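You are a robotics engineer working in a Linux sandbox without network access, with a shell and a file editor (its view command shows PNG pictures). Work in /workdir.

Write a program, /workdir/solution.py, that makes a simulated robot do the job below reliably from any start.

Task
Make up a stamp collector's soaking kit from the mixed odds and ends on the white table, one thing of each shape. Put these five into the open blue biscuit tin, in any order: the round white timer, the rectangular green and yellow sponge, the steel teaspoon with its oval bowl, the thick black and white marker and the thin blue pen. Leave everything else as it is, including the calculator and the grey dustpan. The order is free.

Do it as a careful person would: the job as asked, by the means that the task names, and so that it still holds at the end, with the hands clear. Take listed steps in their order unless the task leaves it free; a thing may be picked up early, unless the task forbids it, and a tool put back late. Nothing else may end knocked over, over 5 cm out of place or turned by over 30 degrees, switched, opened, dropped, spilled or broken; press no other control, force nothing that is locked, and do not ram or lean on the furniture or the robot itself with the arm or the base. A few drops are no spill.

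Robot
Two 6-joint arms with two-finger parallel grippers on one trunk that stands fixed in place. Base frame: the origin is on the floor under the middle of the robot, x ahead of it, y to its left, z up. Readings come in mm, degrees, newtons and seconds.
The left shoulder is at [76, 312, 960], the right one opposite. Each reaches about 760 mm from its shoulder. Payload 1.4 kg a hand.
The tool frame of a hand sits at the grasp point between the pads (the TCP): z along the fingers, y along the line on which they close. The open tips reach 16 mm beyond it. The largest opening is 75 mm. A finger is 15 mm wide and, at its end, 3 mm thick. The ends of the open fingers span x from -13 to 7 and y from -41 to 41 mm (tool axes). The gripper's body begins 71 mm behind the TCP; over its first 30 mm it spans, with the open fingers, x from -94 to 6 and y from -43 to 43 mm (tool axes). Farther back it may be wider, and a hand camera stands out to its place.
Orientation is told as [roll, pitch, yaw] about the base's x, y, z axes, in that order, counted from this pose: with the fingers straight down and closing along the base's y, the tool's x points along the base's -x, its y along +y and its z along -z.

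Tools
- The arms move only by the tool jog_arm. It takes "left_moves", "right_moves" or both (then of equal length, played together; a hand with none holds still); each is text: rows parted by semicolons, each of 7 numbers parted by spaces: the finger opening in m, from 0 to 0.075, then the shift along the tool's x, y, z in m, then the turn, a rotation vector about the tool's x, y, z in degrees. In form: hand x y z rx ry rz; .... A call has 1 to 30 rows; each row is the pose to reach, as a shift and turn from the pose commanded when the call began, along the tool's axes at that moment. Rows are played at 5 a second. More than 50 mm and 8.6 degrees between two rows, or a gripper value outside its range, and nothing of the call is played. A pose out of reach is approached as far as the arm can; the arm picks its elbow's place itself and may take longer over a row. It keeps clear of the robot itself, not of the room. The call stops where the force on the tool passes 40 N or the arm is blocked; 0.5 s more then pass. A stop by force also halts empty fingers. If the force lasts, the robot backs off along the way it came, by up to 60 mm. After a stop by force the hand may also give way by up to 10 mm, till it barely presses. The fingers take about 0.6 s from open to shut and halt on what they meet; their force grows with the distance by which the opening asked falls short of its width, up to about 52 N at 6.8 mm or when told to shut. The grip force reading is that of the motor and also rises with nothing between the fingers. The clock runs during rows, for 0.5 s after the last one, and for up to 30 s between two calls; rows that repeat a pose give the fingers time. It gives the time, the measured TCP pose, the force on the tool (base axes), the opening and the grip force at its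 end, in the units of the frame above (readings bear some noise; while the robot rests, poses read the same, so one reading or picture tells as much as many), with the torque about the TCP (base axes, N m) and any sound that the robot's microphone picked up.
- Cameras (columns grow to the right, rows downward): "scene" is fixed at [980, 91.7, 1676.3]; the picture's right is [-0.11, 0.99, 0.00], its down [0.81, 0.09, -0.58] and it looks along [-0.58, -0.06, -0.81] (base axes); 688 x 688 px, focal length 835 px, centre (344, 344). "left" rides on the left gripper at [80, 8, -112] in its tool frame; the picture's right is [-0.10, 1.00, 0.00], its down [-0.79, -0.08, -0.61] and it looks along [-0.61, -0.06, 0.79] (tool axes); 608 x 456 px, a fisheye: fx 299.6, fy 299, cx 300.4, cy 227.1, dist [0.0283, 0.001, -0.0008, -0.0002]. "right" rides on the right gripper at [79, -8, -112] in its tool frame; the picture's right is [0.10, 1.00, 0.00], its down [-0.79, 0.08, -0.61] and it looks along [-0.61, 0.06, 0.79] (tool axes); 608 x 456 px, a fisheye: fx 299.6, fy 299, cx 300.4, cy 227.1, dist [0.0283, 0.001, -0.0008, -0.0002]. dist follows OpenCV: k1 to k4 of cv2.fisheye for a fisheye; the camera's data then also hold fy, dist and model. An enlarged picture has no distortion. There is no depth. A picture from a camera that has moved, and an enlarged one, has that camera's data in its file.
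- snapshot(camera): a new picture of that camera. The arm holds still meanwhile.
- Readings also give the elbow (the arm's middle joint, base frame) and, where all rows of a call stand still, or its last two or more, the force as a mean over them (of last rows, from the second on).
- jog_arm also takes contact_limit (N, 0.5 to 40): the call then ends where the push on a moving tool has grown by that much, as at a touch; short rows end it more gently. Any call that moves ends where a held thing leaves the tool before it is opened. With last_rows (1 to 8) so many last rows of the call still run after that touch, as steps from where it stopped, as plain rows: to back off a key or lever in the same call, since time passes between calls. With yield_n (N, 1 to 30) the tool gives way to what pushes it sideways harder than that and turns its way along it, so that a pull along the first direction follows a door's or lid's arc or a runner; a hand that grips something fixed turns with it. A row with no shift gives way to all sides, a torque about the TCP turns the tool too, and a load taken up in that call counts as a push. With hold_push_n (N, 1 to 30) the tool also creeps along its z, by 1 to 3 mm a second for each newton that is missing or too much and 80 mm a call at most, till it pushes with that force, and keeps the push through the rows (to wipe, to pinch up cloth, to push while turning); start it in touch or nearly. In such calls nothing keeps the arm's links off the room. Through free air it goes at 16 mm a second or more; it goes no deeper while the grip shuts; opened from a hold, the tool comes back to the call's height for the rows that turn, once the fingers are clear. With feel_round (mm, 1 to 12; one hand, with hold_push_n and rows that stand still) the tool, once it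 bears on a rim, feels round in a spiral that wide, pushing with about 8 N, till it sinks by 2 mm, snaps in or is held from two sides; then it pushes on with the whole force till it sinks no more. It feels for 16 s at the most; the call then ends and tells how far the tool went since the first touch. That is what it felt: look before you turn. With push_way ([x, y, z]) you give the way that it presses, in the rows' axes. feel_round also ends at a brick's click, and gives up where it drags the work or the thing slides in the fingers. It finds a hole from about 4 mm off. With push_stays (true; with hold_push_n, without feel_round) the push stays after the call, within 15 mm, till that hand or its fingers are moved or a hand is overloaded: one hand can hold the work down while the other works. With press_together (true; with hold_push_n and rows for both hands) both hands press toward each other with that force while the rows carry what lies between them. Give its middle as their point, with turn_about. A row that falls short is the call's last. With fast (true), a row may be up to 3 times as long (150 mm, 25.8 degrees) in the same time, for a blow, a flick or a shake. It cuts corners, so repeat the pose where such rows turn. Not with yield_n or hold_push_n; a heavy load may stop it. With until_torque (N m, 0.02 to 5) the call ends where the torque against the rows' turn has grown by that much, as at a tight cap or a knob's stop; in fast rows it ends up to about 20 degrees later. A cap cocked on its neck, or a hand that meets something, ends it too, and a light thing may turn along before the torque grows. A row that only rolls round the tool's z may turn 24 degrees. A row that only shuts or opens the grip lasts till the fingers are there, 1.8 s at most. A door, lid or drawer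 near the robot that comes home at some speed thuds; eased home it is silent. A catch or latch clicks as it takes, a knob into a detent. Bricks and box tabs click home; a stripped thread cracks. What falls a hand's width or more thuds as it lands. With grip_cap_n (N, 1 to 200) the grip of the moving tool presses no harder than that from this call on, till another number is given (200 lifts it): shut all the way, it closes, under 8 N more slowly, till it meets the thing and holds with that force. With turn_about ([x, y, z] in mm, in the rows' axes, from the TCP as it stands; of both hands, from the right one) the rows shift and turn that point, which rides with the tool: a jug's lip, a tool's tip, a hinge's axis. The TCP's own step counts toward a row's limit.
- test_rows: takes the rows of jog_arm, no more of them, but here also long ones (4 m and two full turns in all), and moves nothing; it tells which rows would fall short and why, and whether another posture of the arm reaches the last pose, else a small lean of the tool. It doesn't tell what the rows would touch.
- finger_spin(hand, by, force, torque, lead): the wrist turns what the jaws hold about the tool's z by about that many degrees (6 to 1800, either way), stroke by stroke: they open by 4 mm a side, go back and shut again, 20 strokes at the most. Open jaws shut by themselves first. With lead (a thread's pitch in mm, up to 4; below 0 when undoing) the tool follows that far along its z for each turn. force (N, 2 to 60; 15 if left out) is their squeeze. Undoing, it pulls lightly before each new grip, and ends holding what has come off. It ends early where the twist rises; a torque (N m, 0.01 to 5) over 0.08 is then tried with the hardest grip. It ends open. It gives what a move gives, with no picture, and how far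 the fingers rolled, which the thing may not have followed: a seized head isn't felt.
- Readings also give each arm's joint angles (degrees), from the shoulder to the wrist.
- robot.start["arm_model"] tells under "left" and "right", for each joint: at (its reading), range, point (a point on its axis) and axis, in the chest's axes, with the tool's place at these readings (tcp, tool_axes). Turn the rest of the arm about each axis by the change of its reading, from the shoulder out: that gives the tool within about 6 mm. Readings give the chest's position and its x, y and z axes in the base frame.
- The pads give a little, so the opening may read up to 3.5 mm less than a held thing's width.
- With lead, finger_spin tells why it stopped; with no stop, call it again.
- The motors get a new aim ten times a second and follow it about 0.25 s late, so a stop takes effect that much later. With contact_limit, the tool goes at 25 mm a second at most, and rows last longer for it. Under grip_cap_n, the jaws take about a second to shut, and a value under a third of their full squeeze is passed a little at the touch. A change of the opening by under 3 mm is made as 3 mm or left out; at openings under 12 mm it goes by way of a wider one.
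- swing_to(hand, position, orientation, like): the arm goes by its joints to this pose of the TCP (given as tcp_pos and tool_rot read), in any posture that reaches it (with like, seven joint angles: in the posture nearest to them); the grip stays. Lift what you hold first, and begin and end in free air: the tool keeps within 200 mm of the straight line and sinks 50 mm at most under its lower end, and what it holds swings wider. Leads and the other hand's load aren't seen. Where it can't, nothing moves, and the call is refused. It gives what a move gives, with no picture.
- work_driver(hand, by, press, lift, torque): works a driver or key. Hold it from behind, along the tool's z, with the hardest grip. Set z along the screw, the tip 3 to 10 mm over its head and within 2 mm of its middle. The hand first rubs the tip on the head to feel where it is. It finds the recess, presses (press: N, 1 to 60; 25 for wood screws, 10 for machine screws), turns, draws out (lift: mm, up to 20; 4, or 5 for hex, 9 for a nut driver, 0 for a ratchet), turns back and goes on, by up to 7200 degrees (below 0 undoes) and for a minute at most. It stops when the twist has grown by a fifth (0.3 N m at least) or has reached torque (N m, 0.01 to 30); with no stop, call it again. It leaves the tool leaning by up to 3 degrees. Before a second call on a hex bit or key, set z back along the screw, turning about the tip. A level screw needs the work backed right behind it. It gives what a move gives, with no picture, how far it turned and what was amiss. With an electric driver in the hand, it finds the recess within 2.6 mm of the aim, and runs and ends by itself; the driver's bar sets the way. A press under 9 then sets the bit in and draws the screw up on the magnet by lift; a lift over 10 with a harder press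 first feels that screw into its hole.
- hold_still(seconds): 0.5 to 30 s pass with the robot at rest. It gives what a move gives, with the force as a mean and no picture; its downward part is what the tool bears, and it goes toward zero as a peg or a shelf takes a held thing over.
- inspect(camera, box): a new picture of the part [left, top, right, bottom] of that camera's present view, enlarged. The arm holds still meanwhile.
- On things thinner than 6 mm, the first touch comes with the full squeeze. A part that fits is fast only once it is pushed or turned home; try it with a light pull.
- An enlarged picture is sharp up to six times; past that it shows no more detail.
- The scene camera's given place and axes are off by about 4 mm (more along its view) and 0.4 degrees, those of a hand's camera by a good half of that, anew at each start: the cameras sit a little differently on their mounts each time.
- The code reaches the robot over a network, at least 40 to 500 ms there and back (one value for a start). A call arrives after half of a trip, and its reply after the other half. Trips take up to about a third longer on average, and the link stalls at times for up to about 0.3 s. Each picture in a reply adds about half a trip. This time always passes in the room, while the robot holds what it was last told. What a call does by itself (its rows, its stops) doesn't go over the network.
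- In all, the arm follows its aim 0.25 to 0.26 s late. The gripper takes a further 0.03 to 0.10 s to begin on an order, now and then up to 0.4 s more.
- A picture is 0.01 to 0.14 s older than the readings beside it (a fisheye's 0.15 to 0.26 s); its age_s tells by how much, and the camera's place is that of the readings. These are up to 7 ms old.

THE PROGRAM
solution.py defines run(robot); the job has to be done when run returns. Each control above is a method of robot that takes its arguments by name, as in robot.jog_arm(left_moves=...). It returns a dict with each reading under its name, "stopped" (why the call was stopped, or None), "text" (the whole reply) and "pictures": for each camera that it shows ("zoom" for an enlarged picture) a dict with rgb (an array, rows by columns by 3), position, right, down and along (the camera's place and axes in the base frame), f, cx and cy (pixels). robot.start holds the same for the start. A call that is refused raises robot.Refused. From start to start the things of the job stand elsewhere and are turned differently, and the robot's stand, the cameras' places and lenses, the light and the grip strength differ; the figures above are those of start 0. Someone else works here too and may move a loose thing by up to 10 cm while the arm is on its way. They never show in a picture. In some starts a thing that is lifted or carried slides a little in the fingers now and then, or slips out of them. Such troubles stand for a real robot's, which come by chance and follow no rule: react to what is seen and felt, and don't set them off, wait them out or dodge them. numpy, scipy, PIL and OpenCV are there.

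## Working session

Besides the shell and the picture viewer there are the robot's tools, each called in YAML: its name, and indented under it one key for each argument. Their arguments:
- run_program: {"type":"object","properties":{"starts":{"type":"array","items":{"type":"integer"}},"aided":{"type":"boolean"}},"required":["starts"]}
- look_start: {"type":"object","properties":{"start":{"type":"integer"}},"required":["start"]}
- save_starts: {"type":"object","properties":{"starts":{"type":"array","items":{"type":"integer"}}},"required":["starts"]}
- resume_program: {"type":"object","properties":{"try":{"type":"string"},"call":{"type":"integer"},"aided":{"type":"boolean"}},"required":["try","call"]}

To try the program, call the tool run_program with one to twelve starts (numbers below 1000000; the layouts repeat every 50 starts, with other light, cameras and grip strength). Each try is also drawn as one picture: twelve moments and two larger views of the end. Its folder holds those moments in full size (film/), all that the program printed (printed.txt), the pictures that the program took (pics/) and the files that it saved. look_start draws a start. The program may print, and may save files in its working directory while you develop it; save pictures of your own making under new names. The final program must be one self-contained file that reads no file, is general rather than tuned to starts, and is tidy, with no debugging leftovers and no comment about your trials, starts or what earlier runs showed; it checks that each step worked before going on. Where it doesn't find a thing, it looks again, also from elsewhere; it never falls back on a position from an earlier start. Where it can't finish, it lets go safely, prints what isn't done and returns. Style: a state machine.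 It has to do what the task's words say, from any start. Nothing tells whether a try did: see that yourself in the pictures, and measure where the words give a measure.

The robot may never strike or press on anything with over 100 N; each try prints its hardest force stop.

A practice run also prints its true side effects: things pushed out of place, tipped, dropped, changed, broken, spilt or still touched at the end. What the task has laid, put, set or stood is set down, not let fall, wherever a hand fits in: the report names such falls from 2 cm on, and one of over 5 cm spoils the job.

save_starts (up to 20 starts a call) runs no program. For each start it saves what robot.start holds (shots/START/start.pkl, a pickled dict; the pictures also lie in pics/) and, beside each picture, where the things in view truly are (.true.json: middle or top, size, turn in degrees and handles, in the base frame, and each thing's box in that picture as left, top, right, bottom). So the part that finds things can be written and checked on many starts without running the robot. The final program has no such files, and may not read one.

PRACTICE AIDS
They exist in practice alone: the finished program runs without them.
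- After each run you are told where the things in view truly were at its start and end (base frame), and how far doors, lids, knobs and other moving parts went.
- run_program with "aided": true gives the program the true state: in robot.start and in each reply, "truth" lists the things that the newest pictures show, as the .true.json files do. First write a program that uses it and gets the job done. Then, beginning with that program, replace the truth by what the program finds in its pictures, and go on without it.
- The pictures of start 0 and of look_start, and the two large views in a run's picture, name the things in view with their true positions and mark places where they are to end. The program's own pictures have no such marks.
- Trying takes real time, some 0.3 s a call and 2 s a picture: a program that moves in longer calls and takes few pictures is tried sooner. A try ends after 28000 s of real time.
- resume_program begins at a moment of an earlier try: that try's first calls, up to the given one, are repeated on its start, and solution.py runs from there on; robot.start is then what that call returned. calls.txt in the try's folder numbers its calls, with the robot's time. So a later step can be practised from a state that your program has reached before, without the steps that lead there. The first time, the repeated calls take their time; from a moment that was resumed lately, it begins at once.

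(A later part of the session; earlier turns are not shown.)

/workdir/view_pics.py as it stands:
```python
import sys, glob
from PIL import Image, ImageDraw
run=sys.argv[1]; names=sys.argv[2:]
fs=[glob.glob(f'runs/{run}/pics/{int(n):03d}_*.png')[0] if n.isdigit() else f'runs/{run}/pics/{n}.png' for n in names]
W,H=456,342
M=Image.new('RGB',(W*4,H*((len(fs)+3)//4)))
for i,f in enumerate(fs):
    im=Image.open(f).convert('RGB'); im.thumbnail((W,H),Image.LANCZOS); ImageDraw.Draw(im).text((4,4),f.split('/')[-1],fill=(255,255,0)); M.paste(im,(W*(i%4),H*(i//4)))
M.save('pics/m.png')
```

View /workdir/pics/ends.png

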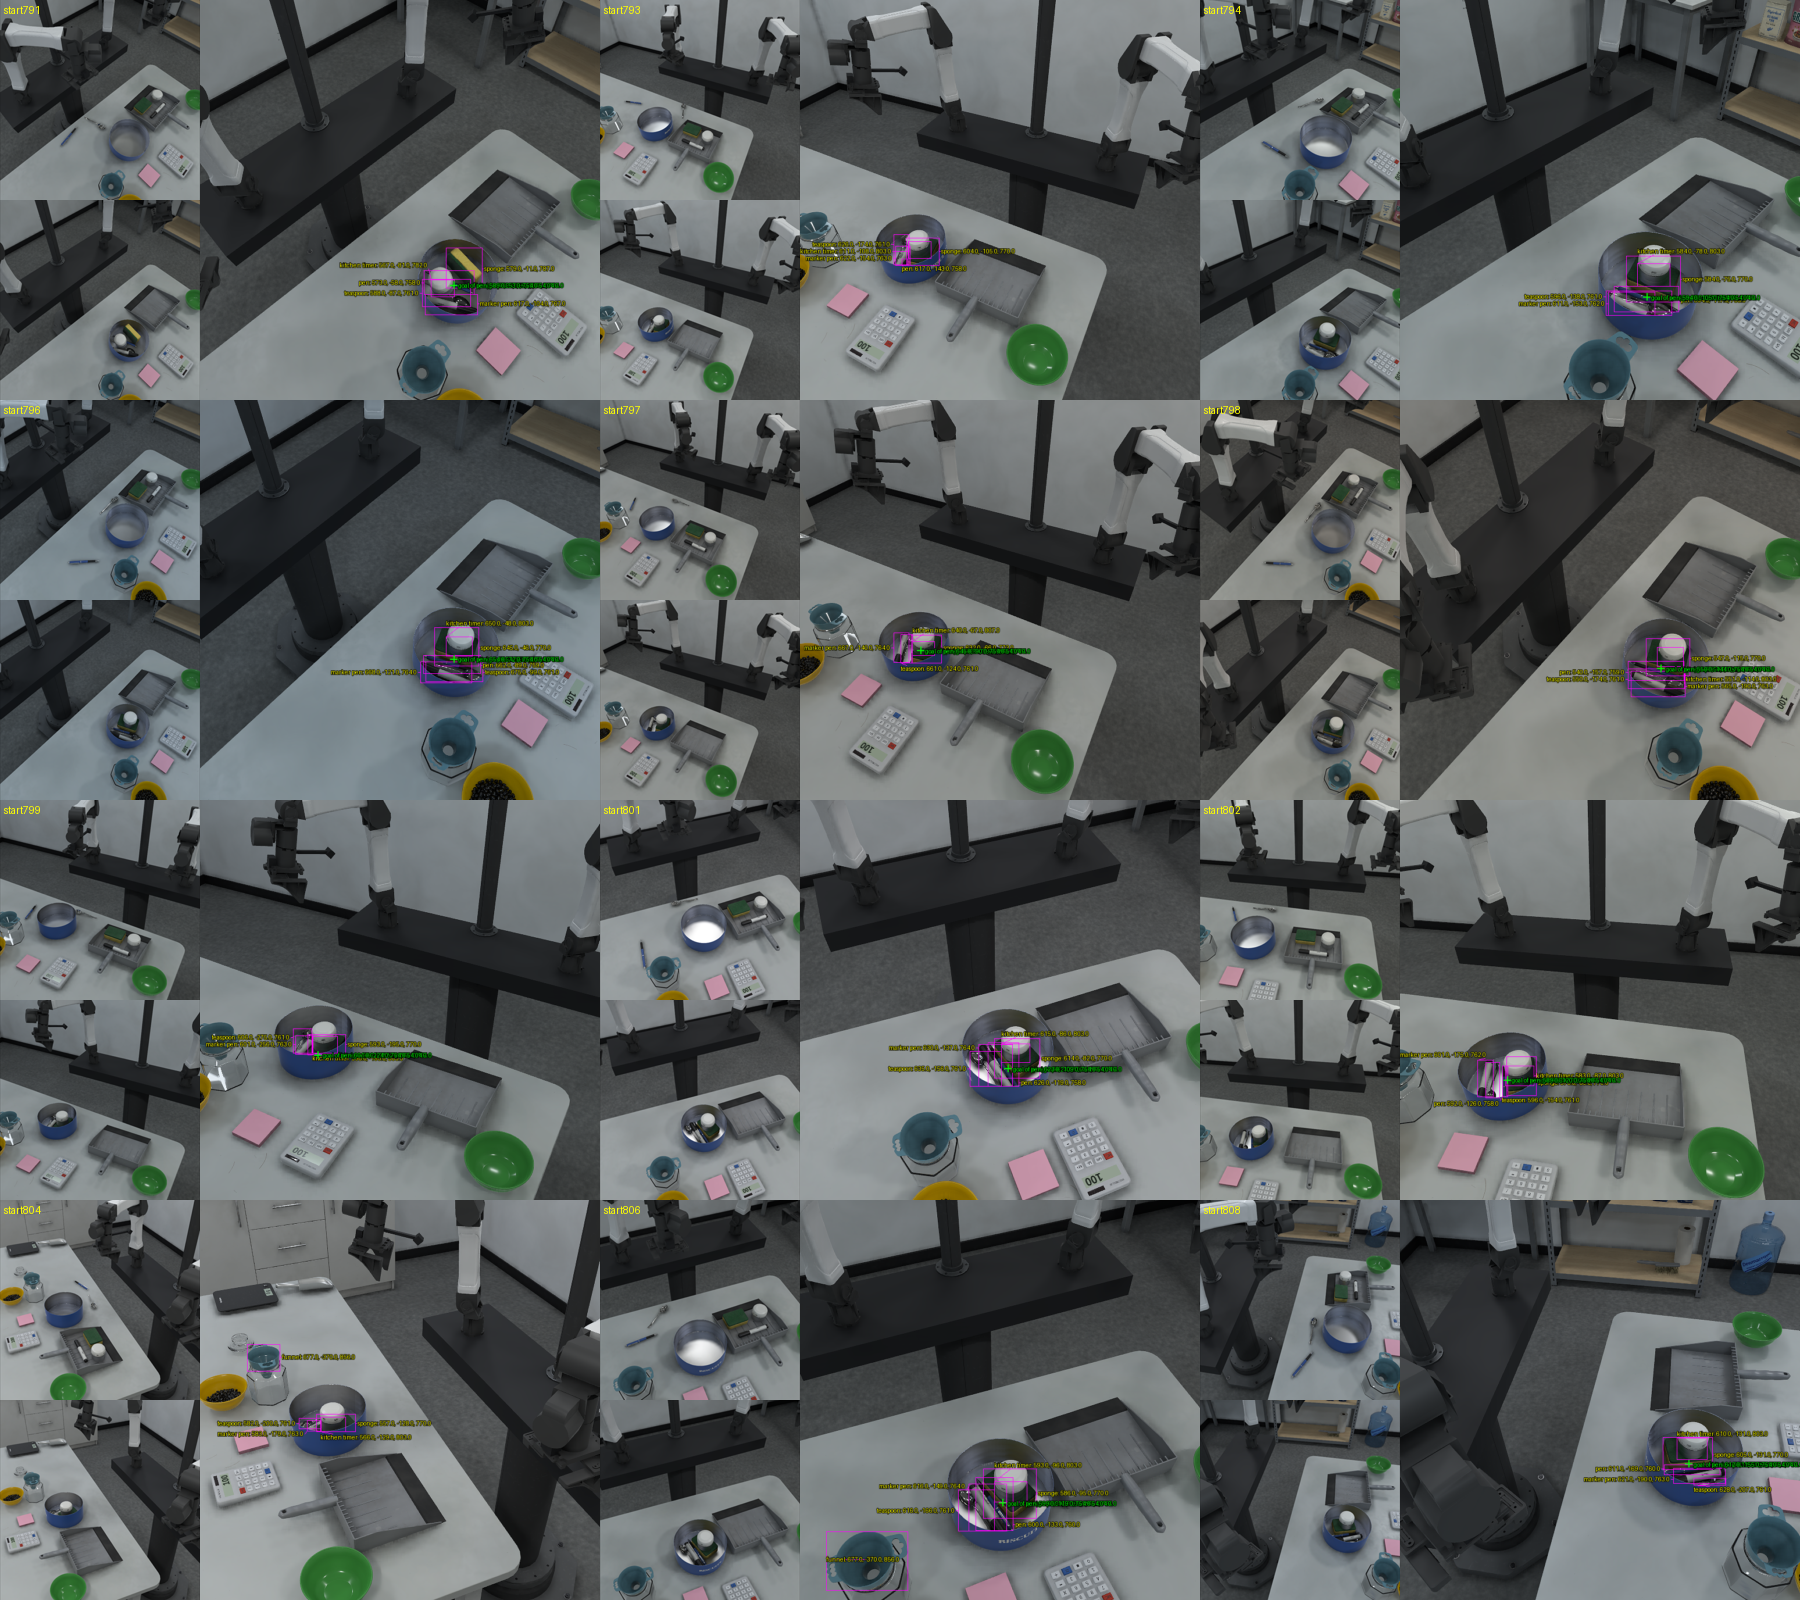

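```bash
cd /workdir && python3 view_pics.py 059_start804 003 009 027 032 039 054 059 067 079 082 103 284; sed -n 1,450p solution.py
```

```text
"""Puts the timer, sponge, teaspoon, marker and pen into the biscuit tin.

Lengths are in mm and angles in degrees, unless a name says otherwise. A pose is a 4 x 4 matrix.
"""
from collections import Counter, namedtuple
from copy import copy
from dataclasses import dataclass, replace
from enum import Enum, auto

import cv2
import numpy as np
from scipy.spatial.transform import Rotation

TABLE = 750.0
UP = np.array([0.0, 0.0, 1.0])
FINGERS_DOWN = np.diag([-1.0, 1.0, -1.0])
WORK_AREA = np.array([[230.0, -570.0], [820.0, 440.0]])


# ---------------------------------------------------------------- geometry

def unit(v):
    return v / np.maximum(np.linalg.norm(v, axis=-1, keepdims=True), 1e-9)


def pose(rotation, position):
    """One pose, or a stack of them."""
    out = np.zeros(np.broadcast_shapes(np.shape(rotation)[:-2], np.shape(position)[:-1]) + (4, 4))
    out[..., :3, :3], out[..., :3, 3], out[..., 3, 3] = rotation, position, 1.0
    return out


def turn(axes, angles):
    return Rotation.from_euler(axes, angles, degrees=True).as_matrix()


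def flat_pose(x, y, z, yaw):
    return pose(turn("z", yaw), np.stack(np.broadcast_arrays(x, y, z), -1))


def inverse(p):
    back = np.swapaxes(p[..., :3, :3], -1, -2)
    return pose(back, -(back @ p[..., :3, 3:])[..., 0])


def yaw_of(p):
    return np.degrees(np.arctan2(p[..., 1, 0], p[..., 0, 0]))


def apply(p, points):
    return points @ np.swapaxes(p[..., :3, :3], -1, -2) + p[..., None, :3, 3]


def shifted(p, shift):
    return pose(p[..., :3, :3], p[..., :3, 3] + shift)


def nudged(p, twist):
    """The pose turned about its own origin (twist[:3]) and shifted (twist[3:]), in base axes."""
    rotation = Rotation.from_rotvec(twist[..., :3], degrees=True).as_matrix()
    return pose(rotation @ p[..., :3, :3], p[..., :3, 3] + twist[..., 3:])


def twist_between(a, b):
    return np.r_[Rotation.from_matrix(b[:3, :3] @ a[:3, :3].T).as_rotvec(degrees=True), b[:3, 3] - a[:3, 3]]


def separation(a, b):
    """How far two poses lie apart in plan view, and by what angle they differ."""
    twist = twist_between(a, b)
    return np.linalg.norm(twist[3:5]), np.linalg.norm(twist[:3])


def grid(*axes):
    return np.stack(np.meshgrid(*axes, indexing="ij"), -1).reshape(-1, len(axes)).astype(float)


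def wire(corners, spacing):
    """Points along a chain of corners."""
    run = np.r_[0, np.cumsum(np.linalg.norm(np.diff(corners, axis=0), axis=1))]
    along = np.linspace(0, run[-1], int(run[-1] / spacing) + 2)
    return np.stack([np.interp(along, run, column) for column in np.transpose(corners)], 1)


def wrapped(angle, period=360.0):
    return (angle + period / 2) % period - period / 2


def ramp(value, low, high):
    return np.clip((value - low) / (high - low), 0.0, 1.0)


# ---------------------------------------------------------------- what the things look like

Part = namedtuple("Part", "points cue weight")


def lathe(*rings, stretch=1.0, at=0.0):
    """Rings (radius, height) about z."""
    a = np.linspace(0, 2 * np.pi, 60, endpoint=False)
    return np.vstack([np.c_[at + stretch * r * np.cos(a), r * np.sin(a), np.full_like(a, z)] for r, z in rings])


def rod(height, *rings):
    """Rings (place along x, radius) about a level axis."""
    a = np.linspace(0, 2 * np.pi, 20, endpoint=False)
    return np.vstack([np.c_[np.full_like(a, x), r * np.cos(a), height + r * np.sin(a)] for x, r in rings])


def slab(length, width, corner, bottom, top):
    rings = lathe((corner, bottom), (corner, top))
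    return rings + np.sign(rings + 1e-9) * [length / 2 - corner, width / 2 - corner, 0]


def mirrored(*corners):
    return np.array([(x, side * y, z) for x, y, z in corners for side in (-1.0, 1.0)])


@dataclass(frozen=True, eq=False)
class Shape:
    """Convex coloured parts, the most telling first, about the middle of the footprint; x is along the length."""
    name: str
    parts: tuple
    size: tuple
    period: float  # the turn about z after which it looks the same; 0 for round things
    sure: float    # the least match that counts as having seen it

    def points(self, at):
        return apply(at, np.vstack([part.points for part in self.parts]))

    def moved(self, by):
        return replace(self, parts=tuple(part._replace(points=apply(by, part.points)) for part in self.parts))

    def tipped(self, axis, angle, period, weights, sure):
        """The same thing lying another way up."""
        tip = pose(turn(axis, angle), np.zeros(3))
        low, high = self.points(tip).min(0), self.points(tip).max(0)
        parts = self.moved(shifted(tip, -np.r_[(low[:2] + high[:2]) / 2, low[2]])).parts
        parts = sorted((part._replace(weight=w) for part, w in zip(parts, weights)), key=lambda part: -part.weight)
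        return Shape(self.name, tuple(parts), tuple(np.round(high - low).astype(int)), period, sure)


TIN = Shape("biscuit tin", (
    Part(lathe((96.9, 83.7)), "mouth", 1.0),
    Part(lathe((97.4, 0.8), (97, 82.7)), "blue", 1.0)), (196, 196, 85), 0, 0.45)
TIMER = Shape("timer", (
    Part(lathe((31, 35.2), (31, 46), (30.6, 52), (28.5, 56), (20, 61)), "light", 1.0),
    Part(lathe((30.7, 0), (30.7, 33)), "grey", 0.25)), (62, 62, 61), 0, 0.7)
SPONGE = Shape("sponge", (
    Part(slab(93.5, 63, 7, 24.6, 30.5), "green", 1.0),
    Part(slab(93.5, 63.5, 7, 1, 24), "yellow", 0.3)), (92, 62, 31), 180, 0.5)
MARKER = Shape("marker", (
    Part(rod(8.5, (19, 8.8), (64, 8.8), (67.3, 7.5)), "glossy", 1.0),
    Part(rod(8.5, (-59, 8), (19, 8)), "light", 0.7),
    Part(rod(8.5, (-67.2, 7.6), (-59, 8.2)), "dark", 0.5)), (135, 18, 18), 360, 0.6)
PEN = Shape("pen", (
    Part(rod(5, (-61.8, 3.5), (-58, 4.8), (19.4, 4.8)), "blue", 1.0),
    Part(rod(5, (19.4, 4.5), (52.7, 4.5)), "dark", 0.7)), (142, 10, 10), 360, 0.55)
SPOON = Shape("teaspoon", (
    Part(lathe((14.1, 9), (8.5, 1.5), stretch=1.62, at=46), "steel", 1.0),
    Part(mirrored((-69, 1.5, 2), (-66, 4, 2), (-52, 4.2, 3), (6, 1.6, 12), (21, 1.6, 10.5)), "steel", 1.0)),
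    (140, 29, 14), 360, 0.64)
PAN = Shape("dustpan", (
    Part(mirrored((-152.6, 118, 1), (10, 120, 45), (61.3, 122, 45), (60.3, 122, 0)), "tray", 1.0),
    Part(mirrored((64, 8.7, 32), (64, 8.7, 50), (176, 8.7, 44), (176, 8.7, 57)), "tray", 0.3)),
    (380, 245, 64), 360, 0.42)
FUNNEL = Shape("jar with funnel", (
    Part(lathe((43, 141), (38, 112)), "teal", 1.0),), (124, 124, 145), 0, 0.35)
JAR = lathe((48, 0), (66, 145))  # all that the glass and the funnel take up

SPONGE_ON_EDGE = SPONGE.tipped("x", 90, 360, (0.5, 1.0), 0.55)
SPONGE_UPSIDE_DOWN = SPONGE.tipped("x", 180, 180, (0.3, 1.0), 0.55)
TIMER_ON_SIDE = TIMER.tipped("y", 90, 360, (1.0, 0.6), 0.8)
OTHER_FORMS = {SPONGE: (SPONGE_ON_EDGE, SPONGE_UPSIDE_DOWN), TIMER: (TIMER_ON_SIDE,)}


# ---------------------------------------------------------------- seeing

SHADED_CUES = ("light", "grey", "mouth", "finger")  # parts that may be lighter or darker than what is behind them
BLACK_CUES = ("dark", "glossy")


def disc(radius):
    """A round mask for growing and shrinking regions."""
    span = np.arange(-int(radius), int(radius) + 1)
    return (np.hypot(span[:, None], span) <= int(radius) + 0.5).astype(np.uint8)


class View:
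    """A picture, the pose of its camera, and maps of how well each pixel suits each colour cue."""

    def __init__(self, picture, white=None):
        self.picture = picture
        u, _, vt = np.linalg.svd(np.c_[picture["right"], picture["down"], picture["along"]])
        self.camera = pose(u @ vt, picture["position"])
        rgb = cv2.GaussianBlur(picture["rgb"].astype(np.float32), (0, 0), 0.7)
        level = rgb.sum(2)
        self.open = cv2.erode((cv2.blur(level, (5, 5)) > 24).astype(np.float32), np.ones((5, 5)))
        self.white = np.median(rgb[level > np.percentile(level, 65)], axis=0) if white is None else white
        self.rgb = rgb / self.white
        tones = np.log((self.rgb + 0.06) / 1.06)
        self.light = tones.mean(2)
        self.cues = self.colour_cues(*cv2.split(tones), self.light)

    @property
    def eye(self):
        return self.camera[:3, 3]

    def seen_from(self, camera):
        """The same picture for another camera pose, with a mask of its own."""
        other = copy(self)
        other.camera, other.open = camera, self.open.copy()
        return other

    def colour_cues(self, red, green, blue, light):
        """For each cue, the maps that tell the inside of a part from what lies around it."""
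        plain = ramp(np.maximum(abs(blue - green), abs(red - green)), 0.4, 0.2)
        pixel = self.pixel_size(np.r_[self.eye[:2], TABLE])
        contrast = cv2.morphologyEx(light, cv2.MORPH_GRADIENT, disc(1))
        busy = cv2.morphologyEx(ramp(contrast, 0.11, 0.24), cv2.MORPH_CLOSE, disc(np.clip(3.5 / pixel, 1, 15)))
        steel = cv2.erode(busy, disc(1))
        blueness = ramp(np.minimum(blue - green, (blue - red) / 2), 0.1, 0.36)
        tray = 2 * ramp(light, -0.1, -0.7)
        inside = {
            "blue": blueness,
            "green": ramp(green - np.maximum(red, blue), 0.05, 0.3),
            "yellow": ramp(np.minimum(red, green) - blue, 0.15, 0.55),
            "teal": ramp(np.minimum(green, blue) - red, 0.15, 0.45) * ramp(blue - green, 0.35, 0.22),
            "dark": ramp(light, -0.75, -1.25) * plain,
            "glossy": ramp(light, -0.35, -0.75) * plain,  # black that shines grey when seen at a slant
            "tray": tray * plain * ramp(light, -2.4, -2.0),
            "steel": steel,
            "light": ramp(light, -0.6, -0.3) * plain,
            "grey": ramp(light, -0.25, -0.5) * plain,
            "mouth": 1 - blueness,
            "finger": ramp(light, -0.7, -1.2),
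            "table": ramp(light, -0.42, -0.3) * plain * (1 - busy),
        }
        outside = {**inside, **dict.fromkeys(SHADED_CUES, red), **dict.fromkeys(BLACK_CUES, light), "tray": tray,
                   "steel": np.maximum(steel, 1 - ramp(light, -0.85, -0.65) * plain)}
        return {cue: (inside[cue], outside[cue]) for cue in inside}

    def pixel_size(self, point):
        return np.linalg.norm(point - self.eye) / self.picture["f"]

    def project(self, points):
        p = self.picture
        q = (points - self.eye) @ self.camera[:3, :3]
        if p.get("model") == "fisheye":
            radius = np.hypot(q[..., 0], q[..., 1]) + 1e-9
            angle = np.minimum(np.arctan2(radius, q[..., 2]), 1.6)
            scale = angle * (1 + sum(k * angle ** (2 * i + 2) for i, k in enumerate(p["dist"]))) / radius
        else:
            scale = 1 / np.maximum(q[..., 2], 1e-3)
        return np.stack([p["cx"] - 0.5 + p["f"] * scale * q[..., 0],
                         p["cy"] - 0.5 + p.get("fy", p["f"]) * scale * q[..., 1]], -1).astype(np.float32)

    def box_around(self, points):
        """A square of the picture that shows points with a margin."""
        pixels, size = self.project(points), np.array(self.open.shape[::-1])
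        side = np.clip(1.5 * np.ptp(pixels, axis=0).max(), size.max() / 5, size.min())
        corner = np.clip((pixels.min(0) + pixels.max(0) - side) / 2, 0, size - side)
        return [int(value) for value in (*corner, *(corner + side))]

    def cover(self, points, margin):
        """The pixels that a convex body takes up."""
        hull = cv2.convexHull(np.clip(self.project(points), -5000, 5000).astype(np.int32))
        mask = cv2.fillConvexPoly(np.zeros_like(self.open), hull, 1.0)
        return cv2.polylines(mask, [hull], True, 1.0, 2 * margin)

    def shows(self, points, at):
        """The share of a thing's points that nothing masks."""
        return self.read(self.open, self.project(apply(at, points))[None]).mean()

    def block(self, points, margin=3):
        self.open *= 1 - self.cover(points, margin)

    @staticmethod
    def read(image, pixels):
        return cv2.remap(image, pixels, None, cv2.INTER_LINEAR)


Outline = namedtuple("Outline", "part points normals")


class Sighting(namedtuple("Sighting", "pose rows gaps match shown")):
    """A fitted pose, its linearised edge gaps, how well its outline matches and how much of that is in view."""

    @property
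    def merit(self):
        return self.match * min(self.shown, 0.5 + 0.3 * self.shown)

    def beats(self, level):
        """Whether the match passes a level, which rises when little of the outline is in view."""
        return self.shown > 0.22 and self.match > level + max(0.5 - self.shown, 0.0)


def edge_strength(cue, own, other, inner, outer):
    """How much the step from the inner to the outer samples of a cue's two maps looks like a part's border."""
    if cue in SHADED_CUES:
        step = abs(other[inner] - other[outer])
        return own[inner] * step / (step + 0.08)
    if cue in BLACK_CUES:
        return own[inner] * ramp(other[outer] - other[inner], 0.05, 0.4)
    return np.clip(own[inner] - other[outer], 0, 1)


def outlines(shape, at, eye, spacing):
    """Points on the visible border of each part, with outward normals square to the line of sight."""
    clouds = [apply(at, part.points) for part in shape.parts]
    ahead = unit(np.vstack(clouds).mean(0) - eye)
    across = unit(np.cross(ahead, [0.31, 0.83, 0.47]))
    axes = np.c_[across, np.cross(ahead, across), ahead]
    depth = np.linalg.norm(clouds[0].mean(0) - eye)

    def flatten(points):
        q = (points - eye) @ axes
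        return (depth * q[:, :2] / np.maximum(q[:, 2:], 1.0)).astype(np.float32)

    order = np.argsort([np.linalg.norm(cloud.mean(0) - eye) for cloud in clouds])
    found, nearer = [], []
    for i in order:
        flat = flatten(clouds[i])
        loop = cv2.convexHull(flat, returnPoints=False).ravel()
        corners = clouds[i][np.r_[loop, loop[0]]]
        run = np.r_[0, np.cumsum(np.linalg.norm(np.diff(flat[np.r_[loop, loop[0]]], axis=0), axis=1))]
        count = int(np.clip(run[-1] / spacing, 8, 300 / spacing))
        along = (np.arange(count) + 0.5) * run[-1] / count
        points = np.stack([np.interp(along, run, corners[:, k]) for k in range(3)], 1)
        side = np.searchsorted(run, along) - 1
        normals = unit(np.cross(corners[side + 1] - corners[side], points - eye))
        normals *= np.sign(np.sum(normals * (points - clouds[i].mean(0))))
        keep = np.ones(count, bool)
        for hull in nearer:
            keep &= [cv2.pointPolygonTest(hull, tuple(p), True) < 0 for p in flatten(points - 1.5 * normals).tolist()]
        nearer.append(flat[loop])
        if keep.sum() >= 3:
            part = shape.parts[i]._replace(weight=shape.parts[i].weight * min(2 * keep.mean(), 1.0))
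            found.append(Outline(part, points[keep], normals[keep]))
    return found


def candidates(view, shape, area, base, yaws):
    """The level poses on a surface at height base whose outline suits the picture, the best first."""
    cell = max(2.0, shape.size[1] / 45)
    pad = int(1.3 * shape.size[0] / 2 / cell + shape.size[2] / cell) + 6
    height = base + shape.parts[0].points[:, 2].mean()
    tiles = np.ceil((area[1] - area[0]) / np.clip(4000 * cell / shape.size[2], 130, 400)).astype(int)
    extent = (area[1] - area[0]) / tiles
    nx, ny = np.ceil(extent / cell).astype(int)
    found = []
    for corner in area[0] + grid(range(tiles[0]), range(tiles[1])) * extent:
        middle = corner + extent / 2
        spots = corner + cell * grid(range(-pad, nx + pad), range(-pad, ny + pad))
        pixels = view.project(np.c_[spots, np.full(len(spots), height)]).reshape(nx + 2 * pad, ny + 2 * pad, 2)
        seen = view.read(view.open, pixels) > 0.99
        if not seen.any():
            continue
        maps = {part.cue: [np.where(seen, view.read(image, pixels), np.nan) for image in view.cues[part.cue]]
                for part in shape.parts}

        def windows(points):
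            rays = points - view.eye
            spot = view.eye[:2] + rays[:, :2] * (height - view.eye[2]) / rays[:, 2:]
            cells = np.clip(np.round((spot - middle) / cell).astype(int) + pad, 0, 2 * pad)
            return [np.s_[i:i + nx, j:j + ny] for i, j in cells]

        best, best_yaw = np.zeros((nx, ny), np.float32), np.zeros((nx, ny))
        for yaw in yaws:
            score, weights = np.zeros((nx, ny), np.float32), 0.0
            for part, points, normals in outlines(shape, flat_pose(*middle, base, yaw), view.eye, 9.0):
                inset = min(2.5 * cell, 0.35 * np.ptp(part.points[:, 1]))
                total = np.zeros((nx, ny), np.float32)
                for i, o in zip(windows(points - inset * normals), windows(points + 2.2 * cell * normals)):
                    total += np.fmax(edge_strength(part.cue, *maps[part.cue], i, o), 0)
                score += part.weight * np.sqrt(total / len(points))
                weights += part.weight
            score /= weights
            best_yaw[score > best] = yaw
            best = np.maximum(best, score)
        peaks = np.argwhere((best == cv2.dilate(best, np.ones((11, 11)))) & (best > 0.35))
        found += [(best[i, j], flat_pose(*(corner + cell * np.array([i, j])), base, best_yaw[i, j])) for i, j in peaks]
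    return [at for _, at in sorted(found, key=lambda item: -item[0])]


def sharpness(view, spots, normals, span):
    """How clearly the light changes across rows of spots, and not along the border that they cross."""
    along = np.cross(normals, unit(spots[:, 0] - view.eye))
    across, lengthwise = (abs(view.read(view.light, view.project(spots + span * way[:, None]))
                              - view.read(view.light, view.project(spots - span * way[:, None])))
                          for way in (normals, along))
    return ramp(across - 1.5 * lengthwise, 0.01, 0.09)


def edges(view, outline, reach):
    """For each outline point: how far outward the border lies, how clear it is, and whether it is in view."""
    part, points, normals = outline
    step = max(0.5 * view.pixel_size(points.mean(0)), 0.35)
    half = int(np.ceil(reach / step)) + 5
    offsets = step * np.arange(-half, half + 1)
    spots = points[:, None] + offsets[:, None] * normals[:, None]
    pixels = view.project(spots)
    own, other, rgb, seen = (view.read(image, pixels) for image in (*view.cues[part.cue], view.rgb, view.open))
    strength = edge_strength(part.cue, own, other, np.s_[:, :-6], np.s_[:, 6:])
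    if part.cue == "steel":  # it mirrors what is around it, so its sharp border tells more than its inside
        strength = 0.25 * strength + 0.55 * sharpness(view, spots[:, 3:-3], normals, 2 * step)
    strength *= np.minimum(seen[:, :-6], seen[:, 6:]) > 0.99
    slope = np.linalg.norm(rgb[:, 4:-2] - rgb[:, 2:-4], axis=2)
    offsets = offsets[3:-3]
    peak = np.argmax(strength * np.exp(-0.3 * (offsets / reach) ** 2), 1)
    slope *= abs(offsets - offsets[peak, None]) < 4.5 * step
    crest = np.maximum(slope - 0.7 * slope.max(1, keepdims=True), 0) + 1e-12
    return (crest @ offsets / crest.sum(1), strength[np.arange(len(points)), peak],
            seen[:, half - 3:half + 4].min(1) > 0.99)


def fit(view, shape, guess, spread):
    """Moves a pose until the shape's outline lies on the picture's edges; spread is the prior of its twist."""
    at = guess
    pixel = view.pixel_size(guess[:3, 3])
    noise = max(0.6 * pixel, 0.5)
    for reach in (16.0, 12.0)[:int(shape.size[1] // 90)] + (9.0, 7.0, 5.0, 4.0, 3.0, 2.5, 2.5):
        rows, gaps, match, weights, shown = [], [], 0.0, 1e-9, []
        for outline in outlines(shape, at, view.eye, 3.0):
            part, points, normals = outline
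            gap, strength, seen = edges(view, outline, max(min(reach, 0.6 * np.ptp(part.points[:, 1])), 1.5 * pixel))
            trust = ramp(strength, 0.2, 0.55) * seen
            root = np.sqrt(part.weight * trust / (1 + (gap / max(reach / 2.5, noise)) ** 2))
            rows.append(root[:, None] * np.c_[np.radians(np.cross(points - at[:3, 3], normals)), normals])
            gaps.append(root * gap)
            on_edge = trust * ramp(abs(gap), 2 * noise + 1, noise + 0.5)
            match += part.weight * np.sqrt(on_edge.mean() * seen.mean())
            weights += part.weight * seen.mean()
            shown += list(seen)
        if not rows:
            return Sighting(at, np.zeros((0, 6)), np.zeros(0), 0.0, 0.0)
        rows, gaps = np.vstack(rows) / (2.5 * noise), np.concatenate(gaps) / (2.5 * noise)
        prior = np.diag(1 / np.square(spread))
        move = np.linalg.solve(rows.T @ rows + prior, rows.T @ gaps + prior @ twist_between(at, guess))
        at = nudged(at, move)
    return Sighting(at, rows, gaps - rows @ move, (match / weights) ** 2, float(np.mean(shown)))


# ---------------------------------------------------------------- the hand's form, in tool axes

# Cuts through a finger from its tip to its root: z, the x of its slanted edge, its thickness.
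FINGER = np.array([(15.6, -5.3, 2.9), (4, -16.2, 4.9), (-12, -26.8, 7.9), (-25, -35.2, 13.5),
                   (-35, -41.3, 17.6), (-45, -62, 21.9), (-55, -96, 25), (-68, -96, 25)])
FINGER_BACK = 6.1
FULL_OPENING = 75.0
```

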